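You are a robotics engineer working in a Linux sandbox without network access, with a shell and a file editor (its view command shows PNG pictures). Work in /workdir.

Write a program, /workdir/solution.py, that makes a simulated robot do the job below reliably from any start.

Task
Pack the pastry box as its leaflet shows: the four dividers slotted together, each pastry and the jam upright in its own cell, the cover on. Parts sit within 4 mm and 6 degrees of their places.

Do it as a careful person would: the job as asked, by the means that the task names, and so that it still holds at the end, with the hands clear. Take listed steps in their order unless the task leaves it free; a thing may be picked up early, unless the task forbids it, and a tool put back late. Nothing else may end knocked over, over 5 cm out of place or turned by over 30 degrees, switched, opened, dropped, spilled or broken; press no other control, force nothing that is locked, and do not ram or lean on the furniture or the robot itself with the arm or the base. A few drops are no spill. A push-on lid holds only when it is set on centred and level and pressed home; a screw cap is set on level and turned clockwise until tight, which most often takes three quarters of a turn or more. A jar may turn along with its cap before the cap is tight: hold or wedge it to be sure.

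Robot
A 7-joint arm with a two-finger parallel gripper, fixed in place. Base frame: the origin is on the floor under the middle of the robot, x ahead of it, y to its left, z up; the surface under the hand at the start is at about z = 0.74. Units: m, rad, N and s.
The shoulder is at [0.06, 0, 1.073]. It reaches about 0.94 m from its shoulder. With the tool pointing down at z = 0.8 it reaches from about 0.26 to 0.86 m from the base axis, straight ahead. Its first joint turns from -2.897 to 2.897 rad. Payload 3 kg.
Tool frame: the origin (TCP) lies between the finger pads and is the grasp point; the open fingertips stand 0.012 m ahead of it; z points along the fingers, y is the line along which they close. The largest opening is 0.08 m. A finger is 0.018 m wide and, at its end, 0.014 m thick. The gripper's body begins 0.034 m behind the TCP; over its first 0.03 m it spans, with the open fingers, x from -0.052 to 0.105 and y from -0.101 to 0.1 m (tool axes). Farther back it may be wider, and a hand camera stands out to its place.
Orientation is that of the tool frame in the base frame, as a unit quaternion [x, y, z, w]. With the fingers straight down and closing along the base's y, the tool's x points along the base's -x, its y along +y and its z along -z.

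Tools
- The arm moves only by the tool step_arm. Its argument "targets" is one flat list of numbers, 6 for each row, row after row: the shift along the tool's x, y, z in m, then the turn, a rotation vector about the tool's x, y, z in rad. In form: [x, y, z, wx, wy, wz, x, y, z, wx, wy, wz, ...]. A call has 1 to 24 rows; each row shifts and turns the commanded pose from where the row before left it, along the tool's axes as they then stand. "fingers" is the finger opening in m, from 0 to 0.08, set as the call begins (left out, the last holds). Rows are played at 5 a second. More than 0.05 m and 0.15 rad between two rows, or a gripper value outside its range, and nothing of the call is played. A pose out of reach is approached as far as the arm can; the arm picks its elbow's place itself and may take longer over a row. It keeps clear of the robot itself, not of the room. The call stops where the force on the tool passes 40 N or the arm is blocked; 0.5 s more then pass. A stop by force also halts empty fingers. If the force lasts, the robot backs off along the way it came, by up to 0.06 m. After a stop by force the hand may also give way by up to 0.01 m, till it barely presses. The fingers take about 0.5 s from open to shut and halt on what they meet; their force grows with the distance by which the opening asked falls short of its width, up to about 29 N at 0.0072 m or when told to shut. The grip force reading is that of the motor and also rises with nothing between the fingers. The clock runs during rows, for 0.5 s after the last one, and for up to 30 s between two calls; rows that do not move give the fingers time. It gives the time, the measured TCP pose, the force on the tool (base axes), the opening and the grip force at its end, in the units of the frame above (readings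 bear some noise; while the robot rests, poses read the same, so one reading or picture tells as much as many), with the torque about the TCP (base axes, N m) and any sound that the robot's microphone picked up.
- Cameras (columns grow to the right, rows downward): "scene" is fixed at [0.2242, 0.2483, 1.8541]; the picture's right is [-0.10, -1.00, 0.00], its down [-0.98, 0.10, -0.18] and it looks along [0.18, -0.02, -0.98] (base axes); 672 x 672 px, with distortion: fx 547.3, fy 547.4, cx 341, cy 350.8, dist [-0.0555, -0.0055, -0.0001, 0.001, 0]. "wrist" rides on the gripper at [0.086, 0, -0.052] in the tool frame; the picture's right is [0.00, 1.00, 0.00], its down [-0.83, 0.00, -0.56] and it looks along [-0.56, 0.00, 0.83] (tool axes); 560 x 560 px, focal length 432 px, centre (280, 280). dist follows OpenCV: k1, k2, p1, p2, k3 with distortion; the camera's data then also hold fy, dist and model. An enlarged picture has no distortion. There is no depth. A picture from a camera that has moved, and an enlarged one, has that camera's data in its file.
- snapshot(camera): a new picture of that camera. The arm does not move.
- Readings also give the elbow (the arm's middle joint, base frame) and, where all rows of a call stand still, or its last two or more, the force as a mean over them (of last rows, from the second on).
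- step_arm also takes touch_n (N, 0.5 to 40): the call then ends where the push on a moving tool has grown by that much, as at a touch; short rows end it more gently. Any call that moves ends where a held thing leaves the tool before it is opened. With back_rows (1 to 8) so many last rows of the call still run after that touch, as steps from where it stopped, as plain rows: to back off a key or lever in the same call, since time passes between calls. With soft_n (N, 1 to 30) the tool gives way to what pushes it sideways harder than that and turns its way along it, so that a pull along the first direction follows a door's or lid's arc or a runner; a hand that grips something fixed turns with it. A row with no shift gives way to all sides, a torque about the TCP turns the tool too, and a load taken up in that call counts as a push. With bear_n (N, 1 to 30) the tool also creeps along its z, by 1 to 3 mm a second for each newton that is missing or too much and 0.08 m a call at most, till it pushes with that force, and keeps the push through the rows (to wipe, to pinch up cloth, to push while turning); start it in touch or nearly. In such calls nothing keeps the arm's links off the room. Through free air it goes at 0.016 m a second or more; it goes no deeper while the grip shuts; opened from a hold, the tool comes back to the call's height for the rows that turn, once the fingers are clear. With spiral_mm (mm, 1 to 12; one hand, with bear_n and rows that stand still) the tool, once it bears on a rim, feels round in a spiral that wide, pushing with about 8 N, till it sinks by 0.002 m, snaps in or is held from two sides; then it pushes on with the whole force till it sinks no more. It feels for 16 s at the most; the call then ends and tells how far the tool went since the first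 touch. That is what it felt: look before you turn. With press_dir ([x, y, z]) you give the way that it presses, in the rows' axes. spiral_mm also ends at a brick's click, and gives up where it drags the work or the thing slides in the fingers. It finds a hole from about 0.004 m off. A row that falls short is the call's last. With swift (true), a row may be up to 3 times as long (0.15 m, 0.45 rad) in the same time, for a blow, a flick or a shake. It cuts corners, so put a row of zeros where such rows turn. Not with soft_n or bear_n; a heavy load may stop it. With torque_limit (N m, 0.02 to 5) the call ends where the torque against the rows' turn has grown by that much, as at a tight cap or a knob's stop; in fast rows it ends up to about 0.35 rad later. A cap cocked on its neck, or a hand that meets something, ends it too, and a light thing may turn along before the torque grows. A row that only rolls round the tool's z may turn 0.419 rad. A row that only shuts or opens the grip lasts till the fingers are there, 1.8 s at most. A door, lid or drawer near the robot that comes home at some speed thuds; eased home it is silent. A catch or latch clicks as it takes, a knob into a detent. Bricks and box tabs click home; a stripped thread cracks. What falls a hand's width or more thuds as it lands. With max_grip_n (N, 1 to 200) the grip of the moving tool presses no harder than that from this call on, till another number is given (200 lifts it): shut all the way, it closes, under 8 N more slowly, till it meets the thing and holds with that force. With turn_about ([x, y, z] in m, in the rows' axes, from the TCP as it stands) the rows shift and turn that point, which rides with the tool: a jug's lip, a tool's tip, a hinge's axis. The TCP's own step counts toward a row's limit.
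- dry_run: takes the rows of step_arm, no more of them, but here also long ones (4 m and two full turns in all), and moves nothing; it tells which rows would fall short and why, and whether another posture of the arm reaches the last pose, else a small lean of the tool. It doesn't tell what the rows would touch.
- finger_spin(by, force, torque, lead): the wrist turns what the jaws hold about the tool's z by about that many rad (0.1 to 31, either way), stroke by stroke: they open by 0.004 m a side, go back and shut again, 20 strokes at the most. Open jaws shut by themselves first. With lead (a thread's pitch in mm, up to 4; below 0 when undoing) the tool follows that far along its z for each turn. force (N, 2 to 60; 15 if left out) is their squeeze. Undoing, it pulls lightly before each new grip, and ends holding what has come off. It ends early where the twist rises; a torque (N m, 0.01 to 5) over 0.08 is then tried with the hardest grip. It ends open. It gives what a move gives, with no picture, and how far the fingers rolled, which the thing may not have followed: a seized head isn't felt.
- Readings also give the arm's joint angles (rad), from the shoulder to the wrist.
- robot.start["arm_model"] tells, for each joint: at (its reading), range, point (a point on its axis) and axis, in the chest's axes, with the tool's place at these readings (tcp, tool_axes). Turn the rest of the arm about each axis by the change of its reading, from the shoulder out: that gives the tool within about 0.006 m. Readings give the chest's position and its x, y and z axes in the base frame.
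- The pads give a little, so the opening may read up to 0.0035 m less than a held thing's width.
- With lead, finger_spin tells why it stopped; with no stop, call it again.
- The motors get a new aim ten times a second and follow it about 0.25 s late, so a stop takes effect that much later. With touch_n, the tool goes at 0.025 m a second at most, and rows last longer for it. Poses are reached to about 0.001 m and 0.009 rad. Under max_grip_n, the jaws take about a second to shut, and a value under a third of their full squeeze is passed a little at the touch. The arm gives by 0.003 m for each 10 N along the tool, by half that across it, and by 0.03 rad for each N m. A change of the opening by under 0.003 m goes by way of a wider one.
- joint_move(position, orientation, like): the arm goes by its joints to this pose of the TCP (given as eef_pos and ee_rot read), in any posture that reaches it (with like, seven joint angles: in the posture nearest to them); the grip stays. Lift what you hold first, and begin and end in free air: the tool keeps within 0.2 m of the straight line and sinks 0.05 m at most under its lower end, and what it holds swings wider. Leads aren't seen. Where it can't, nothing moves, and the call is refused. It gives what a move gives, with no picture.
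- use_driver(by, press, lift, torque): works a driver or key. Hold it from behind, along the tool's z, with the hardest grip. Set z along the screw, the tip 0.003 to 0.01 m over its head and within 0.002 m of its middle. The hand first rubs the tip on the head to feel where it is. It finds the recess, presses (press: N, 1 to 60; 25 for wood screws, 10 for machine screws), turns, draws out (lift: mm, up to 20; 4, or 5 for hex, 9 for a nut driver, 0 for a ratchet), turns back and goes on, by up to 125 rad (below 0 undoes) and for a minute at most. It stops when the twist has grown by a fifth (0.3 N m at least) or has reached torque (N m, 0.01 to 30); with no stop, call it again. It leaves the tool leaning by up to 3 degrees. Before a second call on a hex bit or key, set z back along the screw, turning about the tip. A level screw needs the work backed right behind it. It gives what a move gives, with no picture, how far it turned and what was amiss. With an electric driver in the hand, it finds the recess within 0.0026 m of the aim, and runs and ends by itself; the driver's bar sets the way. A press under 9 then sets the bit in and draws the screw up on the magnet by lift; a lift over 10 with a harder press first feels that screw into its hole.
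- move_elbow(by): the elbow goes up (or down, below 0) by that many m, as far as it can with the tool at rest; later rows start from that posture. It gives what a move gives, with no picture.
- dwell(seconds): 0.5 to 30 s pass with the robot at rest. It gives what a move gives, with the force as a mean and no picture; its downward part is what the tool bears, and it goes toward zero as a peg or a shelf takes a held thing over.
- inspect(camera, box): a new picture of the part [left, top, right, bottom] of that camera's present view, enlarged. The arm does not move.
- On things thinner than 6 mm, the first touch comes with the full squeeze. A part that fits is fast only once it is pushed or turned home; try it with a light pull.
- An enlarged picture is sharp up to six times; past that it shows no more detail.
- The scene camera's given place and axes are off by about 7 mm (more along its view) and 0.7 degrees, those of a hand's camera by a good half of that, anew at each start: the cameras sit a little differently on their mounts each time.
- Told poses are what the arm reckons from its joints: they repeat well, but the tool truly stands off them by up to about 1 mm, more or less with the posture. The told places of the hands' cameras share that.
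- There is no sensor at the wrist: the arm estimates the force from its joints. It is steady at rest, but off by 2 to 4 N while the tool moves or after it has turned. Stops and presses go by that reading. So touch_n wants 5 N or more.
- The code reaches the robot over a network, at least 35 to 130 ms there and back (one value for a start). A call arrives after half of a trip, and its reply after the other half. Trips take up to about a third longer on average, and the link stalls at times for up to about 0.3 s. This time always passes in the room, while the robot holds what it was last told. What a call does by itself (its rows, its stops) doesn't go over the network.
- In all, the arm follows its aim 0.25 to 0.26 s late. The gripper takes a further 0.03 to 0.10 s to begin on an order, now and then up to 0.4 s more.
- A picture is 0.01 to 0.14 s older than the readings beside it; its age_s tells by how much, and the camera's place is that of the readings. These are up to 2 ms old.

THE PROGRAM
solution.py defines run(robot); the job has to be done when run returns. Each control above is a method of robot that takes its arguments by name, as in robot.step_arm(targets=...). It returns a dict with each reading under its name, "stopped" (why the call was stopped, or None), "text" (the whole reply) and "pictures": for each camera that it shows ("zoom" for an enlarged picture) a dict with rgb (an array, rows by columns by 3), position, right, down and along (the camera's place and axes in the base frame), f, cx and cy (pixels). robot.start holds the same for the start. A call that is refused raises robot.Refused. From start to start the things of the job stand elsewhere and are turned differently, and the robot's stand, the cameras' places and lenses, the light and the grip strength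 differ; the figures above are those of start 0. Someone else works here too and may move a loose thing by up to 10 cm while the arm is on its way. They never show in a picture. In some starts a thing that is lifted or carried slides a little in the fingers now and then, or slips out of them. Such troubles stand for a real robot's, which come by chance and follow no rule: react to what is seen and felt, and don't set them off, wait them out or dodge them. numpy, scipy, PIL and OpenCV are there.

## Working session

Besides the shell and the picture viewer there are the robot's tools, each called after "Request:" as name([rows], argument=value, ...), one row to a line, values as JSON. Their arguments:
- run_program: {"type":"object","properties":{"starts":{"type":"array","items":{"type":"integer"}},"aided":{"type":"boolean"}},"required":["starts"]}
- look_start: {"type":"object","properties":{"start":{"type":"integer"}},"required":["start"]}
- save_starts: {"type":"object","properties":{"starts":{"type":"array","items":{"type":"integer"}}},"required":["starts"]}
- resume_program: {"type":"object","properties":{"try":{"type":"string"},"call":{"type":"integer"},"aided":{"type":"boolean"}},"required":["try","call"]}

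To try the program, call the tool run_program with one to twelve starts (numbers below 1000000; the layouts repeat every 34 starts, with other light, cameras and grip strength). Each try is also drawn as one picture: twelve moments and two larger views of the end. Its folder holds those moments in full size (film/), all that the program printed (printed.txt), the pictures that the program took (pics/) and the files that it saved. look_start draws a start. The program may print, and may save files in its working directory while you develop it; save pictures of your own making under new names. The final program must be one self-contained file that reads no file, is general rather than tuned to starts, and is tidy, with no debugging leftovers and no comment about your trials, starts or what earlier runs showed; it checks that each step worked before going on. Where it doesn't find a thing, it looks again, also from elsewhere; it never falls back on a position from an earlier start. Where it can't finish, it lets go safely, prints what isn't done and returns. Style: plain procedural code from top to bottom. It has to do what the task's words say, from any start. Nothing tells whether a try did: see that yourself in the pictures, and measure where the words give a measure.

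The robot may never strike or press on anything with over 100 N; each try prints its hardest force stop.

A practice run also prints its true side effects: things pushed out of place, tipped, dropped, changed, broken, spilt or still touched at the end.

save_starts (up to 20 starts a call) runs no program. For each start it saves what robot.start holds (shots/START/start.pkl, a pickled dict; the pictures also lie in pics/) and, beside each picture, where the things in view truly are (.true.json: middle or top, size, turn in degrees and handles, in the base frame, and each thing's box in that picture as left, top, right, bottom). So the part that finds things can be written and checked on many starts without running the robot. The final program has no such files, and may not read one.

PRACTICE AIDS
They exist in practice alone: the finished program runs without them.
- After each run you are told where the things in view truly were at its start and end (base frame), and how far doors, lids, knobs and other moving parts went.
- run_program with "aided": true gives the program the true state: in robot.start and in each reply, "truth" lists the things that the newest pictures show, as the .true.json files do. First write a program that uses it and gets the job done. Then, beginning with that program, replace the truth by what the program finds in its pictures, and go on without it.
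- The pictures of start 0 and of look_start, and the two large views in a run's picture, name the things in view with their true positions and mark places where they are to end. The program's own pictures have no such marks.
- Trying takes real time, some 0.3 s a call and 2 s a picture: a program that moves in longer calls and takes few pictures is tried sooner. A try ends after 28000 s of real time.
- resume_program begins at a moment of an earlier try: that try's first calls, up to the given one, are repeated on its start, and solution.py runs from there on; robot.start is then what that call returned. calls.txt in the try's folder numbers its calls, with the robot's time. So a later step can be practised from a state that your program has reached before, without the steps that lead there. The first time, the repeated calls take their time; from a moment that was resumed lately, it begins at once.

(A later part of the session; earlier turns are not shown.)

```bash
cd /workdir && wc -l src/*.py && cat src/p1_geometry.py src/p2_models.py
```

```text
   83 src/p1_geometry.py
  270 src/p2_models.py
  258 src/p3_vision.py
  209 src/p4_search.py
   72 src/p5_room.py
  124 src/p6_plans.py
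  153 src/p7_motion.py
  131 src/p8_scene.py
  312 src/p9_job.py
 1612 total
"""Packs the pastry box: long dividers, short dividers, three rows of pastries, cover.

Everything is found with the hand camera, by fitting models of the things to the edges in its
pictures. Lengths are in metres, but the models' tables are written in millimetres.
"""
import functools
import itertools
from types import SimpleNamespace

import cv2
import numpy as np
from scipy import ndimage
from scipy.spatial.transform import Rotation

MM = 0.001
X, Y, Z = np.eye(3)
CORNERS = np.array(list(itertools.product((-1, 1), repeat=3)))


# ---------------------------------------------------------------- geometry

def turn(vector):
    return Rotation.from_rotvec(vector).as_matrix()


def turn_of(axes):
    return Rotation.from_matrix(axes).as_rotvec()


def pose(place=(0, 0, 0), axes=np.eye(3)):
    matrix = np.eye(4)
    matrix[:3, :3], matrix[:3, 3] = axes, place
    return matrix


def inverse(frame):
    return pose(-frame[:3, :3].T @ frame[:3, 3], frame[:3, :3].T)


def apply(frame, points):
    return np.asarray(points) @ frame[:3, :3].T + frame[:3, 3]


def shifted(frame, shift):
    return pose(frame[:3, 3] + shift, frame[:3, :3])


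def unit(vectors):
    return vectors / np.maximum(np.linalg.norm(vectors, axis=-1, keepdims=True), 1e-12)


def wrap(angle, period=2 * np.pi):
    return (angle + period / 2) % period - period / 2


def bearing(vector):
    return np.arctan2(vector[1], vector[0])


def level(angle):
    return np.array([np.cos(angle), np.sin(angle), 0.0])


def apart(a, b):
    """Distance and angle between two poses."""
    return np.linalg.norm(a[:3, 3] - b[:3, 3]), np.linalg.norm(turn_of(a[:3, :3].T @ b[:3, :3]))


def spread(a, b):
    """Distance between two poses as seen from above."""
    return np.linalg.norm(a[:2, 3] - b[:2, 3])


def swing(a, b):
    """The shortest turn that takes direction a to direction b."""
    axis = np.cross(a, b)
    return turn(unit(axis) * np.arctan2(np.linalg.norm(axis), a @ b))


def corners(frame, blocks):
    return apply(frame, (blocks[:, None, :3] + CORNERS * blocks[:, None, 3:]).reshape(-1, 3))


# ---------------------------------------------------------------- models of the things

# How brightness, redness and yellowness change across an edge, from the thing outward:
# three weights for the signed changes, three for changes either way.
GREEN, BRIGHT, DARK, BAKED, PLAIN = range(5)
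CONTRASTS = np.array([[0.2, 1.0, 0.0, 0.0, 0.0, 0.0],
                      [-1.0, 0.0, 0.0, 0.0, 0.0, 0.0],
                      [1.0, 0.0, 0.0, 0.0, 0.0, 0.0],
                      [0.0, -1.0, -0.15, 0.3, 0.0, 0.0],
                      [0.0, 0.0, 0.0, 0.8, 0.8, 0.1]], np.float32)
IS_GREEN, IS_BROWN, IS_PALE = range(3)

TABLE = 0.74
FLOOR = 3 * MM
RIM = 25 * MM
CELL = np.array([63, 53, 0]) * MM
LARGE = ("leaflet", "box", "cover", "pan", "rack")
DIVIDERS = ("long divider", "short divider")
PASTRIES = ("croissant", "swirl", "chocolate roll", "brioche", "jam")
ROWS = (("croissant", "swirl", "chocolate roll"),
        ("brioche", "jam", "brioche"),
        ("chocolate roll", "swirl", "croissant"))
COUNTS = {"leaflet": 1, "box": 1, "cover": 1, "pan": 1, "rack": 1, "long divider": 2, "short divider": 2,
          "croissant": 2, "swirl": 2, "chocolate roll": 2, "brioche": 2, "jam": 1}

# Spots of the print that are lighter than the spots half a turn from them.
PRINTS = {"box": [(x, 0, 3) for x in (-64.5, -54, -38, -10.5, 59.5, 70)] + [(17, 51, 3), (17, -53, 3)],
          "cover": [(x, -59, 49.3) for x in range(-30, 31, 2)] + [(x, -34, 49.3) for x in range(-64, 65, 4)]}

# A pastry's top: its height, and the ranges of how deep its dark lines are and of how red it is.
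TOPS = {"croissant": (27, (0.08, 0.45), (0.28, 0.75)), "chocolate roll": (29, (0.2, 3), (0.28, 0.75)),
        "swirl": (29, (0.22, 3), (0.14, 0.47)), "brioche": (28, (0.04, 0.35), (0.42, 0.85)),
        "jam": (42, (0.001, 0.05), (-0.12, 0.42))}


def edge(a, b, out, contrast, step=7):
    """Rows of (point, tangent, outward direction, contrast) along a straight edge."""
    a, b = np.array(a, float), np.array(b, float)
    count = max(1, round(np.linalg.norm(b - a) / step))
    return [np.r_[(a + (b - a) * (i + 0.5) / count) * MM, unit(b - a), out, contrast]
            for i in range(count)]


def outline(x, y, z, contrast, corner=0, side=1, step=7):
    """The four edges of a level rectangle with these half sizes."""
    rows = []
    for s in (-1, 1):
        rows += edge((s * x, corner - y, z), (s * x, y - corner, z), side * s * X, contrast, step)
        rows += edge((corner - x, s * y, z), (x - corner, s * y, z), side * s * Y, contrast, step)
    return rows


def curve(points, contrast, side=1):
    """Edge rows along a chain of points; outward is to its right, seen from above."""
    points = np.array(points, float)
    return [edge(a, b, side * unit(np.cross(b - a, Z)), contrast, 1e3)[0]
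            for a, b in zip(points, points[1:])]


def ring(radius, z, count=32):
    return [radius * level(a) + z * Z for a in np.linspace(0, 2 * np.pi, count + 1)]


def slice_across(x, middle, width, height, slant=0):
    """A cross section of a rolled pastry: round above, flattened below."""
    angles = np.linspace(0, 2 * np.pi, 24, endpoint=False)
    rise = np.where(np.sin(angles) > 0, 0.62, 0.48) * np.sin(angles)
    across = width * np.cos(angles)
    return np.c_[x + slant * across, middle + across, height * np.maximum(0.38 + rise, 0)]


def patch(xs, ys, z, colour, weight):
    """Rows of (point, colour, weight) over an area that has this colour, or lacks it."""
    return [(x * MM, y * MM, z * MM, colour, weight / (len(xs) * len(ys))) for x in xs for y in ys]


def baked(x, y, z):
    """A brown top of these half sizes, with nothing brown close around it."""
    inside = [(k * x * np.cos(a) * MM, k * y * np.sin(a) * MM, z * MM, IS_BROWN, 0.6 / 16)
              for k in (0.3, 0.7) for a in np.arange(8) * np.pi / 4]
    return inside + [((x + 14) * np.cos(a) * MM, (y + 14) * np.sin(a) * MM, z * MM, IS_BROWN, -0.4 / 12)
                     for a in np.arange(12) * np.pi / 6]


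def model(blocks, edges=(), patches=(), lumps=(), rests=(np.eye(4),), period=np.pi, slack=0.4):
    """Blocks (middle, half size) fill a thing's room; lumps are convex pieces of its outline."""
    blocks = np.array(blocks, float) * MM
    return SimpleNamespace(blocks=blocks, edges=np.array(edges).reshape(-1, 10),
                           patches=np.array(patches).reshape(-1, 5),
                           lumps=[(np.vstack(points) * MM, contrast) for points, contrast in lumps],
                           rests=rests, period=period, slack=slack * MM,
                           size=np.max(np.abs(blocks[:, :2]) + blocks[:, 3:5]))


def box_model():
    edges = outline(96, 81, 24.5, BRIGHT, 3) + outline(93, 78, 24.5, BRIGHT, 3, -1)
    edges += outline(102, 87, 1.8, GREEN, 3)
    blocks = [(0, 0, 1, 102, 87, 1)]
    for s in (-1, 1):
        blocks += [(s * 94.5, 0, 12.35, 1.5, 81, 12.35), (0, s * 79.5, 12.35, 96, 1.5, 12.35)]
        for e in (-1, 1):
            edges += edge((s * 31.5 + e * 0.8, -76, 3), (s * 31.5 + e * 0.8, 76, 3), e * X, DARK)
            edges += edge((-90, s * 26.5 + e * 0.8, 3), (90, s * 26.5 + e * 0.8, 3), e * Y, DARK)
    patches = patch((-63, 0, 63), (-67, -39, -13, 13, 39, 67), 3, IS_PALE, 0.3)
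    return model(blocks, edges, patches)


def cover_model():
    edges = outline(100, 85, 49.3, GREEN, 3) + outline(100, 85, 0, GREEN, 3, step=14)
    edges += outline(90, 75, 49.3, BRIGHT, 10) + outline(88, 73, 49.3, BRIGHT, 10, -1)
    for x, y in itertools.product((-100, 100), (-85, 85)):
        edges += edge((x, y, 3), (x, y, 46), (x / 100, y / 85, 0), GREEN)
    patches = patch((-75, -50, 50, 75), (-62, -15, 15, 62), 49.3, IS_GREEN, 0.6)
    return model([(0, 0, 24.6, 100, 85, 24.6), (0, 0, 63.6, 40, 2.5, 14.4)], edges, patches)


def pan_model():
    edges = outline(121.7, 134.7, 23.3, PLAIN, 25) + outline(117.5, 130.5, 24, BRIGHT, 25, -1)
    edges += outline(107.5, 120.5, 1.5, PLAIN, 20, step=14)
    blocks = []
    for s in (-1, 1):
        for x, z, wide, high in ((119.7, 22, 2.2, 1.5), (116.2, 16, 2.2, 5), (111.8, 6.5, 2.5, 5)):
            blocks += [(s * x, 0, z, wide, x + 1, high), (0, s * (x + 13), z, x - 12, wide, high)]
        blocks += [(s * 111.5, e * 124.5, 17, 5.5, 5.5, 7) for e in (-1, 1)]
    return model(blocks, edges, slack=0.8)


def rack_model():
    edges, blocks = [], [(0, 0, 1, 68, 62, 1)]
    for s in (-1, 1):
        edges += edge((-55, s * 62, 1.5), (55, s * 62, 1.5), s * Y, BAKED)
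        for low, high in ((-62, -47), (-43, -17), (-13, 13), (17, 43), (47, 62)):
            blocks.append((s * 62, (low + high) / 2, 4, 6, (high - low) / 2, 4))
            edges += edge((s * 68, low, 8), (s * 68, high, 8), s * X, PLAIN, 5)
            edges += edge((s * 56, low, 8), (s * 56, high, 8), -s * X, PLAIN, 5)
            edges += edge((s * 56, low, 8), (s * 68, low, 8), -Y, PLAIN)
            edges += edge((s * 56, high, 8), (s * 68, high, 8), Y, PLAIN)
    patches = patch((-62, -20, 20, 62), (-56, -30, 0, 30, 56), 4, IS_BROWN, 0.7)
    patches += patch((-40, 0, 40), (-70, 70), 4, IS_BROWN, -0.2)
    patches += patch((-77, 77), (-30, 0, 30), 4, IS_BROWN, -0.2)
    return model(blocks, edges, patches, slack=0.6)


def leaflet_model():
    """The board's own frame: the middle of its foot, with y running up its face."""
    edges = edge((-205, 0, 0), (205, 0, 0), -Y, BRIGHT)
    for s in (-1, 1):
        edges += edge((s * 210, 5, 0), (s * 210, 290, 0), s * X, BRIGHT)
    patches = patch((-190, -160, -20, 20, 170, 190), (15, 30), 0, IS_PALE, 0.3)
    patches += patch((-115, -100, -85, 80, 100, 120), (35, 50), 0, IS_GREEN, 0.6)
    patches += patch((-180, -20, 20, 180), (35, 50), 0, IS_GREEN, -0.6)
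    return model([(0, 155, -12, 210, 155, 12)], edges, patches,
                 rests=[pose(axes=turn(np.radians(60) * X))], period=2 * np.pi, slack=0.8)


def divider_model(half, slot, slotted):
    """Its frame is at its middle, upright as in the box; slotted is +1 for slots that open upward."""
    edges = []
    for s, e in itertools.product((-1, 1), (-1, 1)):
        spans = [(3 - half, half - 3)]
        if e == slotted:
            spans = [(3 - half, -slot - 4), (4 - slot, slot - 4), (slot + 4, half - 3)]
        for low, high in spans:
            edges += edge((low, s * 1.5, e * 10), (high, s * 1.5, e * 10), s * Y + e * Z, PLAIN)
        edges += edge((e * half, s * 1.5, -6), (e * half, s * 1.5, 9), e * X + s * Y, PLAIN, 3)
        for side in (-1, 1):
            x = e * slot + side * 2
            edges += edge((x, s * 1.5, slotted), (x, s * 1.5, slotted * 7), s * Y - side * X, PLAIN, 3)
    for e in (-1, 1):
        edges += 3 * edge((e * half, -1.5, 10), (e * half, 1.5, 10), e * X + Z, PLAIN)
        if slotted > 0:
            for side in (-1, 1):
                x = e * slot + side * 4.5
                edges += 2 * edge((x, -1.5, 10), (x, 1.5, 10), Z - side * X, PLAIN)
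    patches = patch(np.linspace(12 - half, half - 12, 14), [0], 9, IS_BROWN, 0.5)
    patches += patch((3 - half, 7 - half, half - 7, half - 3), [0], 9, IS_BROWN, 0.4)
    patches += patch((-half - 9, -half - 4, half + 4, half + 9), [0], 9, IS_BROWN, -0.35)
    rests = [pose(10 * MM * Z), pose(1.5 * MM * Z, turn(np.pi / 2 * X)), pose(10 * MM * Z, turn(np.pi * X))]
    return model([(0, 0, 0, half, 1.5, 10)], edges, patches, rests=rests)


def resting(lumps, *turns):
    """The poses in which these lumps lie on a level surface after each of the turns."""
    points = np.vstack([np.vstack(points) for points, _ in lumps]) * MM
    middle = np.array([0, 0, points[:, 2].max() / 2])
    rests = []
    for vector in [np.zeros(3), *turns]:
        axes = turn(vector)
        rests.append(pose(np.r_[-(axes @ middle)[:2], -(points @ axes[2]).min()], axes))
    return rests


def croissant_model():
    bands = ((6.1, 0.07, 0, 18.7, 31.2, 1), (11.3, 0.08, 0.5, 15.1, 26.5, 1.08), (16.5, 0.14, 1.6, 11.7, 20, 1.11),
             (20, 0.16, 3, 8.2, 16.3, 1.18), (23.5, 0.05, 4.8, 5.3, 10.8, 1.25), (27, 0, 7.3, 1.6, 5.3, 2.4))
    lumps, edges, near, lean = [], [], 0, 0
    for far, slant, middle, width, height, taper in bands:
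        outer = slice_across(far, middle, width, height, slant)
        inner = slice_across(near, middle - 0.3 * (taper - 1) * width, taper * width, taper * height, lean)
        for s in (-1, 1):
            lumps.append(([inner * (s, 1, 1), outer * (s, 1, 1)], BAKED))
            edges += curve(outer[1:12] * (s, 1, 1), PLAIN) if far < 21 else []
        near, lean = far, slant
    blocks = [(0, 0, 12, 7, 17, 12), (0, 0, 15, 7, 10, 15), (0, 1, 9, 16, 11, 9), (0, 5, 4, 25, 5, 4)]
    return model(blocks, edges, baked(23, 17, 18), lumps, rests=resting(lumps, np.pi * Y, -1.9 * X, 1.9 * X),
                 period=2 * np.pi, slack=0.75)


def roll_model():
    sections = ((0, 1), (10, 0.99), (17, 0.94), (21, 0.85), (23.7, 0.62))
    lumps = [([slice_across(s * x, 0, 18.8 * k, 31 * k) + 13 * (1 - k) * Z
               for x, k in sections for s in (-1, 1)], BAKED)]
    edges = []
    for x, side in itertools.product((-11.7, 0, 11.7), (-1, 1)):
        stripe = slice_across(x + side * 1.0, 0, 19.1, 31.3)[3:10]
        edges += 2 * curve(stripe + 0.1 * stripe[:, 1:2] * X, DARK, -side)
    blocks = [(0, 0, 11, 22, 16.5, 11), (0, 0, 14.5, 20, 9, 14.5)]
    return model(blocks, edges, baked(24, 19, 18), lumps, rests=resting(lumps, np.pi * X, np.pi / 2 * Y, np.pi / 2 * X),
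                 slack=0.9)


def round_blocks(radius, low, high):
    return [(0, 0, (low + high) / 2, radius * a, radius * b, (high - low) / 2)
            for a, b in ((0.9, 0.44), (0.71, 0.71), (0.44, 0.9))]


def swirl_model():
    lumps = [([ring(r, z) for r, z in ((19, 0), (20.7, 5), (21, 15), (20.3, 26.5), (18, 29))], BAKED)]
    return model(round_blocks(21, 0, 28), curve(ring(19.5, 28.5, 24), PLAIN), baked(21, 21, 18), lumps,
                 rests=resting(lumps, np.pi * X, np.pi / 2 * Y),
                 period=0, slack=0.9)


def brioche_model():
    body = ((16.5, 0), (20.2, 13), (19.6, 17), (17, 21.5), (12.5, 25), (7, 27))
    knob = [ring(9.1 * np.cos(a), 30.8 + 8.2 * np.sin(a), 20) for a in np.linspace(-0.8, 1.4, 7)]
    lumps = [([ring(r, z) for r, z in body], BAKED), (knob, BAKED)]
    edges = curve(ring(19.8, 14.5, 24), BAKED)
    return model(round_blocks(20, 0, 17) + round_blocks(9, 17, 37), edges, baked(20, 20, 18), lumps,
                 rests=resting(lumps, 2.2 * Y), period=0, slack=0.9)


def jam_model():
    lumps = [([ring(19, 0), ring(20, 2), ring(20, 30)], PLAIN),
             ([ring(19.5, 33), ring(19.5, 41), ring(18.6, 42)], PLAIN)]
    edges = curve(ring(19, 41.9, 24), PLAIN) + curve(ring(19.6, 33, 24), PLAIN)
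    return model(round_blocks(20, 0, 41.5), edges, lumps=lumps,
                 rests=resting(lumps, np.pi * X, np.pi / 2 * Y), period=0, slack=0.7)


MODELS = {"box": box_model(), "cover": cover_model(), "pan": pan_model(), "rack": rack_model(),
          "leaflet": leaflet_model(),
          "long divider": divider_model(92, 31.5, 1), "short divider": divider_model(77, 26.5, -1),
          "croissant": croissant_model(), "chocolate roll": roll_model(), "swirl": swirl_model(),
          "brioche": brioche_model(), "jam": jam_model()}


def new_thing(kind, where):
    return SimpleNamespace(kind=kind, pose=where, match=0.0, seen=0.0, packed=None, spoilt=[])


def finger_blocks(gap):
    blocks = []
    for s in (-1, 1):
        blocks += [(0, s * (gap / 2 + 7 * MM), 1.5 * MM, 9 * MM, 7 * MM, 10.5 * MM),
                   (0, s * (gap / 2 + 12 * MM), -13 * MM, 10 * MM, 8 * MM, 5 * MM),
                   (0, s * (gap / 2 + 17 * MM), -29 * MM, 10.5 * MM, 9.5 * MM, 11 * MM)]
    return np.array(blocks)
```

```bash
cd /workdir && cat src/p3_vision.py src/p4_search.py
```

```text
# ---------------------------------------------------------------- fitting models to pictures

MOUNT = pose((0.0864, 0, -0.0519), turn(-0.597 * Y) @ turn(np.pi / 2 * Z))
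SLIDING = np.eye(6)[[0, 1, 5]]
FREE = np.eye(6)


def new_view(picture, tcp, gap):
    """A hand-camera picture with the tool pose at which it was taken."""
    told = Rotation.from_matrix(np.array([picture[k] for k in ("right", "down", "along")]).T).as_matrix()
    light = cv2.GaussianBlur(picture["rgb"].astype(np.float32), (0, 0), 0.6) + 8
    red, green, blue = np.log(light).transpose(2, 0, 1)
    maps = np.dstack([(red + green) / 2, red - green, green - blue])
    return SimpleNamespace(tool=pose(tcp, told @ MOUNT[:3, :3].T), gap=gap, f=picture["f"],
                           centre=np.array([picture["cx"], picture["cy"]]) - 0.5,
                           maps=maps, usual=np.median(maps[:400:4, ::4], axis=(0, 1)))


def eye(job, view):
    return view.tool @ job.mount


def project(job, view, points):
    local = apply(inverse(eye(job, view)), points)
    return view.f * local[..., :2] / np.maximum(local[..., 2:], 1e-4) + view.centre


def sample(view, pixels):
    pixels = np.clip(pixels, -1, 2000).astype(np.float32)
    return cv2.remap(view.maps, pixels[..., 0], pixels[..., 1], cv2.INTER_LINEAR,
                     borderMode=cv2.BORDER_REPLICATE)


def behind(frame, blocks, points, camera):
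    """Which points have one of these blocks between them and the camera."""
    start = apply(inverse(frame), points)[:, None] - blocks[:, :3]
    ray = (apply(inverse(frame), camera) - blocks[:, :3]) - start
    ray[np.abs(ray) < 1e-9] = 1e-9
    a, b = (-blocks[:, 3:] - start) / ray, (blocks[:, 3:] - start) / ray
    return (np.maximum(np.minimum(a, b).max(2), 0) < np.minimum(np.maximum(a, b).min(2), 1)).any(1)


def grown(blocks, by):
    return blocks + np.r_[0, 0, 0, by, by, by]


def in_sight(job, view, points, thing=None):
    """Which points are in the picture and not hidden by the fingers or by other known things."""
    camera = eye(job, view)[:3, 3]
    pixels = project(job, view, points)
    clear = ((pixels > 4) & (pixels < np.array(view.maps.shape[1::-1]) - 5)).all(1)
    if clear.any():
        clear &= ~behind(view.tool, grown(finger_blocks(view.gap), job.doubt), points, camera)
        for other in job.things:
            if other is not thing and (np.linalg.norm(points[:, :2] - other.pose[:2, 3], axis=1).min()
                                       < 1.5 * MODELS[other.kind].size + 0.08):
                clear &= ~behind(other.pose, grown(MODELS[other.kind].blocks, -0.2 * MM), points, camera)
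    return clear


def near_picture(job, view, thing):
    local = apply(inverse(eye(job, view)), thing.pose[:3, 3])
    return np.abs(local[:2]).max() < local[2] * view.centre[0] / view.f + 1.8 * MODELS[thing.kind].size


def contours(job, thing, view):
    """The outlines of the thing's lumps in a view, as pixel polygons with their points in space."""
    found = []
    for points, contrast in MODELS[thing.kind].lumps:
        points = apply(thing.pose, points)
        pixels = project(job, view, points).astype(np.float32)
        order = cv2.convexHull(pixels, returnPoints=False)[:, 0]
        found.append((pixels[order], points[order], contrast))
    return found


def visible_edges(job, thing, view):
    """Edge rows of the thing, in the base frame, that the thing itself does not hide."""
    shape, camera = MODELS[thing.kind], eye(job, view)[:3, 3]
    rows = shape.edges.copy()
    rows[:, :3] = apply(thing.pose, rows[:, :3])
    rows[:, 3:9] = (rows[:, 3:9].reshape(-1, 3) @ thing.pose[:3, :3].T).reshape(-1, 6)
    rows = [rows[~behind(thing.pose, grown(shape.blocks, -0.3 * MM), rows[:, :3], camera)]]
    lumps = contours(job, thing, view)
    for polygon, points, contrast in lumps:
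        loop = np.vstack([points, points[:1]])
        run = np.r_[0, np.cumsum(np.linalg.norm(np.cross(np.diff(loop, axis=0), unit(points - camera)), axis=1))]
        at = np.arange(0, run[-1], 2 * MM)
        spots, ahead, back = (np.c_[tuple(np.interp((at + d) % run[-1], run, loop[:, k]) for k in range(3))]
                              for d in (0, 0.5 * MM, -0.5 * MM))
        tangent = unit(ahead - back)
        out = unit(np.cross(tangent, spots - camera))
        out *= np.sign(np.sum(out * (spots - points.mean(0)), axis=1, keepdims=True))
        beside = project(job, view, spots + 0.7 * MM * out)
        free = [not any(other is not polygon and cv2.pointPolygonTest(other, tuple(p), False) > 0
                        for other, _, _ in lumps) for p in beside]
        rows.append(np.c_[spots, tangent, out, np.full(len(at), contrast)][free])
    return np.vstack(rows)


def probe(job, thing, views, reach):
    """Looks across every visible edge of the thing for how strong an edge lies at each offset."""
    offsets = np.linspace(-reach, reach, 41)
    parts, share = [], 0
    for view in views:
        if not near_picture(job, view, thing):
            continue
        rows = visible_edges(job, thing, view)
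        rays = rows[:, :3] - eye(job, view)[:3, 3]
        across = np.cross(rows[:, 3:6], unit(rays))
        keep = in_sight(job, view, rows[:, :3], thing) & (np.linalg.norm(across, axis=1) > 0.25)
        if not keep.any():
            continue
        share = max(share, keep.mean())
        rows, across = rows[keep], unit(across[keep])
        across *= np.where(np.sum(across * rows[:, 6:9], axis=1, keepdims=True) < 0, -1, 1)
        grain = np.linalg.norm(rays[keep], axis=1) / view.f
        here = project(job, view, rows[:, :3])
        normal = (project(job, view, rows[:, :3] + MM * across) - here) / MM
        along = (project(job, view, rows[:, :3] + MM * rows[:, 3:6]) - here) * 0.7
        half = np.maximum(grain, max(reach / 16, MODELS[thing.kind].slack / 2))[:, None]
        change = 0
        for side, slide in itertools.product((-1, 1), (-1, 0, 1)):
            pixels = (here + slide * along)[:, None] + (offsets + side * half)[..., None] * normal[:, None]
            change = change + side * sample(view, pixels) / 3
        weights = CONTRASTS[rows[:, 9].astype(int)][:, None]
        strength = np.sum(np.dstack([change, np.abs(change)]) * weights, axis=2)
        parts.append((rows[:, :3], across, np.maximum(strength, 0), grain))
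    if not parts:
        return None
    points, across, strength, grain = (np.concatenate(p) for p in zip(*parts))
    return SimpleNamespace(points=points, across=across, strength=strength, offsets=offsets, share=share,
                           noise=np.hypot(0.7 * grain, MODELS[thing.kind].slack))


def peaks(found):
    """Offset and strength of the best edge near each probed point."""
    offsets, strength = found.offsets, found.strength
    best = np.argmax((strength * (1 - 0.6 * (offsets / offsets[-1]) ** 2))[:, 1:-1], axis=1) + 1
    near = np.abs(np.arange(len(offsets)) - best[:, None]) <= 4
    top = strength[np.arange(len(best)), best]
    mass = near * np.maximum(strength - 0.7 * top[:, None], 0) + 1e-9
    return mass @ offsets / mass.sum(1), top


def solve(slopes, offset, strength, noise, stiffness):
    """Robust least squares for the steps that bring the probed points onto their edges."""
    step = np.zeros(slopes.shape[1])
    for scale in (20, 6, 3, 1.5, 1, 1):
        miss = (offset - slopes @ step) / noise
        weight = strength ** 2 / (strength ** 2 + 0.01) / (1 + (miss / scale) ** 2) ** 2 / noise ** 2
        step = np.linalg.solve(slopes.T @ (slopes * weight[:, None]) + np.diag(stiffness),
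                               slopes.T @ (weight * offset))
    return step


def vote(slopes, found):
    """The step, out of a grid of them, that puts the most points on an edge."""
    count, reach = slopes.shape[1], found.offsets[-1]
    ticks = {1: 33, 2: 25, 3: 13, 4: 7}.get(count, 5)
    steps = np.array(list(itertools.product(np.linspace(-1, 1, ticks), repeat=count))) * 0.75 * reach
    worth = ndimage.maximum_filter1d(found.strength / (found.strength + 0.15), 2 * (12 // ticks) + 1, axis=1)
    worth = ndimage.gaussian_filter1d(worth, 1.0, axis=1)
    pick = np.arange(0, len(worth), 1 + len(worth) // 700)
    index = np.clip(np.rint(steps @ slopes[pick].T * (20 / reach) + 20).astype(int), 0, 40)
    return steps[np.argmax(worth[pick, index].mean(1) - 0.01 * np.sum((steps / reach) ** 2, axis=1))]


def slopes_of(found, origin):
    return np.c_[found.across, np.cross(found.points - origin, found.across)]


def moved(frame, twist, origin):
    axes = turn(twist[3:])
    return pose(origin + twist[:3] + axes @ (frame[:3, 3] - origin), axes @ frame[:3, :3])


def fit(job, thing, views, reach=4 * MM, ways=SLIDING, origin=None):
    """Moves the thing, in the given ways, onto the pictures' edges; notes how well it matches."""
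    shape = MODELS[thing.kind]
    if not shape.period and thing.pose[2, 2] ** 2 > 0.99 and ways is SLIDING:
        ways = ways[:2]
    ways = ways * np.repeat([1, 1 / shape.size], 3)
    thing.match = thing.seen = 0.0
    fine = 2
    while fine >= 0:
        least = max(1.5 * MM, 2.5 * shape.slack)
        found = probe(job, thing, views, max(reach, least))
        if found is None or len(found.points) < 10:
            return thing
        centre = thing.pose[:3, 3] if origin is None else origin
        slopes = slopes_of(found, centre) @ ways.T
        if reach > least:
            thing.pose = moved(thing.pose, vote(slopes, found) @ ways, centre)
            reach *= 0.45
        else:
            if fine and len(ways):
                step = solve(slopes, *peaks(found), found.noise, np.full(len(ways), MM ** -2))
                thing.pose = moved(thing.pose, step @ ways, centre)
            fine -= 1
    offset, strength = peaks(found)
    hits = np.minimum(strength / 0.12, 1) * np.exp(-0.5 * (offset / found.noise) ** 2)
    telling = (found.across @ thing.pose[:3, :3][:, np.abs(thing.pose[2, :3]) < 0.75]) ** 2
    thing.match = np.sqrt(hits.mean() * np.min(hits @ telling / (telling.sum(0) + 1)))
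    thing.seen = found.share
    return thing


def likeness(job, thing, views):
    """From 0 to 1, how well the top of a pastry has the dark lines and the redness of its kind."""
    height, lines, redness = TOPS[thing.kind]
    steps = np.arange(-12, 13)
    spots = apply(thing.pose, np.dstack([*np.meshgrid(steps, steps), np.full((25, 25), height)]) * MM)
    views = [view for view in views if in_sight(job, view, spots[::8, ::8].reshape(-1, 3), thing).mean() > 0.9]
    if not views or thing.pose[2, 2] < 0.9:
        return 0.85
    view = max(views, key=lambda view: unit(eye(job, view)[:3, 3] - thing.pose[:3, 3])[2])
    light, red, yellow = sample(view, project(job, view, spots)).transpose(2, 0, 1)
    depth = max(np.percentile(ndimage.grey_closing(light, (5, 5)) - light, 90), 0.002)
    red = np.median(red) - job.neutral
    pale = max(0, 0.3 - np.median(yellow) + view.usual[2])
    return np.exp(-np.linalg.norm([np.log(depth / np.clip(depth, *lines)), (red - np.clip(red, *redness)) / 0.2, pale / 0.4]))


def read_heading(job, thing, views):
    """Turns the box or the cover half round if its print shows that it faces the other way."""
    spots, lighter = np.array(PRINTS[thing.kind]) * MM, 0
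    for view in views:
        pair = apply(thing.pose, np.array([spots, spots * (-1, -1, 1)]))
        light = sample(view, project(job, view, pair))[..., 0]
        lighter += np.sum((light[0] - light[1])[in_sight(job, view, pair[0], thing)
                                                & in_sight(job, view, pair[1], thing)])
    if lighter < 0:
        thing.pose = thing.pose @ pose(axes=turn(np.pi * Z))


def calibrate(job, box, views):
    """Finds how the camera sits on its mount, and the counter's height, from views of the box."""
    twins = [fit(job, new_thing("box", box.pose), [view], 14 * MM) for view in views]
    pairs = [(view, twin.pose) for view, twin in zip(views, twins) if twin.match > 0.2 and twin.seen > 0.35]
    for stage in range(7):
        slopes, parts = [], []
        for view, start in pairs:
            found = probe(job, new_thing("box", start), [view], (3 if stage < 3 else 1.5) * MM)
            lag = np.sum((apply(box.pose @ inverse(start), found.points) - found.points) * found.across, axis=1)
            camera = eye(job, view)
            own = slopes_of(found, camera[:3, 3]).reshape(-1, 3) @ camera[:3, :3]
            slopes.append(np.c_[slopes_of(found, box.pose[:3, 3])[:, [0, 1, 2, 5]], -own.reshape(-1, 6)])
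            offset, strength = peaks(found)
            parts.append((offset - lag, strength, found.noise))
        step = solve(np.vstack(slopes), *(np.concatenate(p) for p in zip(*parts)), np.full(10, 1e4))
        box.pose = moved(box.pose, np.r_[step[:3], 0, 0, step[3]], box.pose[:3, 3])
        job.mount = job.mount @ pose(step[4:7], turn(step[7:]))
        agree = [fit(job, new_thing("box", box.pose), [view], 0, FREE[:0]).match for view, _ in pairs]
        pairs = [(view, box.pose) for (view, _), match in zip(pairs, agree)
                 if stage != 3 or match > 0.7 * np.median(agree)]
    job.table = box.pose[2, 3]
    return sum(match > 0.55 for match in agree)
# ---------------------------------------------------------------- searching pictures for things

GRID = 2.5 * MM


def open_pixels(job, view, hiders):
    """The part of a picture that neither the fingers nor these things cover."""
    mask = np.ones(view.maps.shape[:2], np.uint8)
    solids = [(view.tool, grown(finger_blocks(view.gap), job.doubt))]
    for frame, blocks in solids + [(thing.pose, MODELS[thing.kind].blocks) for thing in hiders]:
        for points in corners(frame, blocks).reshape(-1, 8, 3):
            if apply(inverse(eye(job, view)), points)[:, 2].min() > 5 * MM:
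                cv2.fillConvexPoly(mask, cv2.convexHull(project(job, view, points).astype(np.int32)), 0)
    return cv2.erode(mask, np.ones((7, 7)), borderValue=0)


def new_chart(job, views, middle, reach, hiders=()):
    """A square of the counter, to be drawn from above at any height out of these views."""
    count = int(2 * reach / GRID)
    return SimpleNamespace(views=views, masks=[open_pixels(job, view, hiders) for view in views],
                           origin=np.array(middle[:2]) - count / 2 * GRID, count=count, layers={}, answers={})


def layer(job, chart, height):
    """Colours and their slopes on a level plane, each spot from the view that sees it most steeply."""
    if height not in chart.layers:
        steps = np.arange(chart.count) * GRID
        spots = np.dstack([*np.meshgrid(chart.origin[0] + steps, chart.origin[1] + steps),
                           np.full((chart.count,) * 2, job.table + height * MM)]).astype(np.float32)
        drawn, best = np.zeros((chart.count, chart.count, 9), np.float32), np.full(spots.shape[:2], np.inf)
        for view, mask in zip(chart.views, chart.masks):
            camera = eye(job, view)[:3, 3]
            pixels = np.clip(project(job, view, spots), -9, 2000).astype(np.float32)
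            smooth = cv2.GaussianBlur(view.maps, (0, 0), 0.3 * GRID * view.f / (camera[2] - job.table))
            colours = cv2.remap(smooth, pixels, None, cv2.INTER_LINEAR)
            colours -= np.float32([view.usual[0], job.neutral, 0])
            far = np.hypot(spots[..., 0] - camera[0], spots[..., 1] - camera[1]) + 0.3 * camera[2]
            use = (cv2.remap(mask, pixels, None, cv2.INTER_NEAREST) > 0) & (far < best)
            slopes = [cv2.Sobel(colours, cv2.CV_32F, *way, scale=0.25) for way in ((1, 0), (0, 1))]
            np.copyto(drawn, np.dstack([colours, *slopes]), where=use[..., None])
            best[use] = far[use]
        chart.layers[height] = np.ascontiguousarray(drawn.transpose(2, 0, 1)), np.isfinite(best)
    return chart.layers[height]


def has_colour(colour, light, redness):
    """From 0 to 1, given brightness and redness over what is usual in the picture."""
    return np.clip((-redness / 0.3 - 0.5, (redness - 0.08) / 0.15, light / 0.3 - 0.3)[colour], 0, 1)


def answer(job, chart, height, style, heading):
    """How well each spot shows an edge of this contrast and heading, or with no heading this colour."""
    key = height, style, heading
    if key not in chart.answers:
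        drawn, known = layer(job, chart, height)
        if heading is None:
            worth = has_colour(style, drawn[0], drawn[1])
        else:
            c, s = np.float32(level(heading * np.pi / 12)[:2])
            across, along = c * drawn[3:6] + s * drawn[6:], c * drawn[6:] - s * drawn[3:6]
            weights = CONTRASTS[style]
            strength = (np.tensordot(weights[:3], across, 1) + np.tensordot(weights[3:], np.abs(across), 1)
                        - 1.5 * np.tensordot(np.abs(weights[:3]) + weights[3:], np.abs(along), 1))
            worth = cv2.blur(cv2.dilate(np.clip(strength / 0.2, 0, 1), np.ones((3, 3))), (2, 2))
        chart.answers[key] = np.pad(np.uint8(100 * np.where(known, worth, 0.25)), 100, constant_values=25)
    return chart.answers[key]


def marks_of(job, kind, rest):
    """What a thing lying so shows from above: rows of (x, y, height, style, heading, weight)."""
    above = SimpleNamespace(tool=pose(Z, turn(np.pi * X)) @ inverse(job.mount), f=1000, centre=np.zeros(2))
    rows = visible_edges(job, new_thing(kind, rest), above)
    rows = rows[np.abs(rows[:, 5]) < 0.6]
    rows = rows[np.linspace(0, len(rows) - 1, min(len(rows), 90)).astype(int)]
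    normal = np.cross(rows[:, 3:6], Z)
    normal *= np.where(np.sum(normal * rows[:, 6:9], axis=1, keepdims=True) < 0, -1, 1)
    patches = MODELS[kind].patches
    return np.vstack([np.c_[rows[:, :3], rows[:, 9], bearing(normal.T), np.full(len(rows), 1 / len(rows))],
                      np.c_[apply(rest, patches[:, :3]), patches[:, 3], np.full(len(patches), np.nan), patches[:, 4]]])


def sweep(job, chart, kind, rest, most):
    """The likeliest poses of such a thing on the chart, best first."""
    shape, marks = MODELS[kind], marks_of(job, kind, rest)
    period = shape.period if abs(rest[2, 2]) > 0.99 else 2 * np.pi
    coarse = 6 if shape.size < 0.15 else 12
    heights = [int(h) for h in np.rint(marks[:, 2] / MM / coarse) * coarse]
    best, facing = np.full((chart.count,) * 2, -np.inf, np.float32), np.zeros((chart.count,) * 2)
    for angle in np.linspace(0, period, max(1, int(period * shape.size / (5 * MM))), endpoint=False):
        cells = np.clip(np.rint(marks[:, :2] @ turn(angle * Z)[:2, :2].T / GRID), -100, 100).astype(int) + 100
        score = np.zeros_like(best)
        for weight in np.unique(marks[:, 5]):
            total = np.zeros(best.shape, np.uint16)
            for i in np.nonzero(marks[:, 5] == weight)[0]:
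                heading = None if np.isnan(marks[i, 4]) else round((marks[i, 4] + angle) * 12 / np.pi) % 24
                x, y = cells[i]
                total += answer(job, chart, heights[i], int(marks[i, 3]), heading)[y:y + chart.count, x:x + chart.count]
            score += total * np.float32(weight / 100)
        facing[score > best] = angle
        best = np.maximum(best, score)
    found = []
    ys, xs = np.nonzero(best == ndimage.maximum_filter(best, 9))
    for i in np.argsort(-best[ys, xs]):
        place = np.r_[chart.origin + GRID * np.array([xs[i], ys[i]]), job.table]
        thing = new_thing(kind, pose(place, turn(facing[ys[i], xs[i]] * Z)) @ rest)
        thing.score = best[ys[i], xs[i]] / np.maximum(marks[:, 5], 0).sum()
        if all(spread(thing.pose, other.pose) > 12 * MM for other in found):
            found.append(thing)
        if len(found) == most:
            break
    return found


def missing(job, kind):
    return COUNTS[kind] - sum(thing.kind == kind for thing in job.things)


def known(job, kind):
    return next((thing for thing in job.things if thing.kind == kind), None)


def forget(job, thing):
    job.things = [other for other in job.things if other is not thing]


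def ground(job, place):
    """The height of what a thing at this place stands on."""
    for kind, half, height in (("box", (93, 78), 3), ("pan", (115, 128), 1.3), ("rack", (68, 62), 2)):
        holder = known(job, kind)
        if holder and np.all(np.abs(apply(inverse(holder.pose), place)[:2]) < np.array(half) * MM):
            return job.table + height * MM
    return job.table


def settle(job, thing):
    """Sets a part's height by what it stands on."""
    if thing.kind in DIVIDERS + PASTRIES:
        rest = max(MODELS[thing.kind].rests, key=lambda rest: rest[2, :3] @ thing.pose[2, :3])
        thing.pose = shifted(thing.pose, (ground(job, thing.pose[:3, 3]) + rest[2, 3] - thing.pose[2, 3]) * Z)
    return thing


def judge(job, thing, views, reach):
    """Fits a thing, and lowers its match by what else speaks against it."""
    fit(job, thing, views, reach)
    if thing.kind in PASTRIES:
        thing.match *= likeness(job, thing, views)
    return thing


def guesses_at(job, views, place, kinds, fallen):
    """Pastries of these kinds, turned every way, fitted to what lies at this place."""
    guesses = []
    for kind in kinds:
        shape = MODELS[kind]
        for rest in shape.rests[1:] if fallen else shape.rests[:1]:
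            period = shape.period if abs(rest[2, 2]) > 0.99 else 2 * np.pi
            for angle in np.arange(0, period + 0.01 * (period == 0), np.pi / 4):
                guess = settle(job, new_thing(kind, pose(place, turn(angle * Z)) @ rest))
                if likeness(job, guess, views) > 0.45:
                    guesses.append(judge(job, guess, views, 9 * MM))
    return guesses


def admit(job, guesses, least):
    """Adds the best of these guesses to the known things, as far as such things are missing."""
    for guess in guesses:
        guess.match -= 0.06 * sum(kind == guess.kind and spread(where, guess.pose) < 0.015
                                  for kind, where in job.mistakes)
        holder = known(job, "pan") if guess.kind in PASTRIES else None
        if holder or known(job, "box"):
            guess.match -= 2 * max(0, spread((holder or known(job, "box")).pose, guess.pose) - 0.46)
    for guess in sorted(guesses, key=lambda guess: -guess.match):
        overlap = -room_of(job, guess.pose, MODELS[guess.kind].blocks)
        if (guess.match > least and guess.seen > (0.25 if guess.kind in LARGE else 0.45) and missing(job, guess.kind)
                and overlap < (2.5 if guess.kind in DIVIDERS else 6) * MM
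                and not any(guess.kind in DIVIDERS and other.kind in DIVIDERS and alongside(guess, other)
                            for other in job.things)):
            job.things.append(guess)


def alongside(a, b):
    """Whether two dividers would be much the same piece."""
    local = inverse(a.pose) @ b.pose
    return abs(local[0, 0]) > 0.9 and abs(local[0, 3]) < 0.12 and np.hypot(*local[1:3, 3]) < 9 * MM


def discover(job, views, middle, reach, kinds=COUNTS, fallen=False):
    """Searches the views for the things of these kinds that are missing."""
    wanted = [kind for kind in kinds if missing(job, kind)]
    chart = new_chart(job, views, middle, reach)
    for kind in (kind for kind in wanted if kind not in DIVIDERS + PASTRIES):
        guesses = [guess for guess in sweep(job, chart, kind, MODELS[kind].rests[0], 4) if guess.score > 0.5]
        admit(job, [fit(job, fit(job, guess, views, 20 * MM), views, 6 * MM) for guess in guesses], 0.6)
        if kind == "cover" and known(job, kind):
            read_heading(job, known(job, kind), views)
    chart = new_chart(job, views, middle, reach, [t for t in job.things if t.kind in ("leaflet", "cover")])
    guesses = [fit(job, settle(job, guess), views, 9 * MM) for kind in wanted if kind in DIVIDERS
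               for rest in MODELS[kind].rests[:3 if fallen else 1] for guess in sweep(job, chart, kind, rest, 12)]
    admit(job, guesses, 0.68)
    pastries = [kind for kind in wanted if kind in PASTRIES]
    places, guesses = [thing.pose for thing in job.things if thing.kind in PASTRIES], []
    for kind in ("brioche", "jam", "chocolate roll") if pastries else ():
        for spot in sweep(job, chart, kind, MODELS[kind].rests[0], 14):
            if spot.score > 0.6 and all(spread(spot.pose, place) > 12 * MM for place in places):
                places.append(spot.pose)
                guesses += guesses_at(job, views, spot.pose[:3, 3], pastries, False)
                guesses += guesses_at(job, views, spot.pose[:3, 3], pastries, True) if fallen else []
    admit(job, guesses, 0.62)
```

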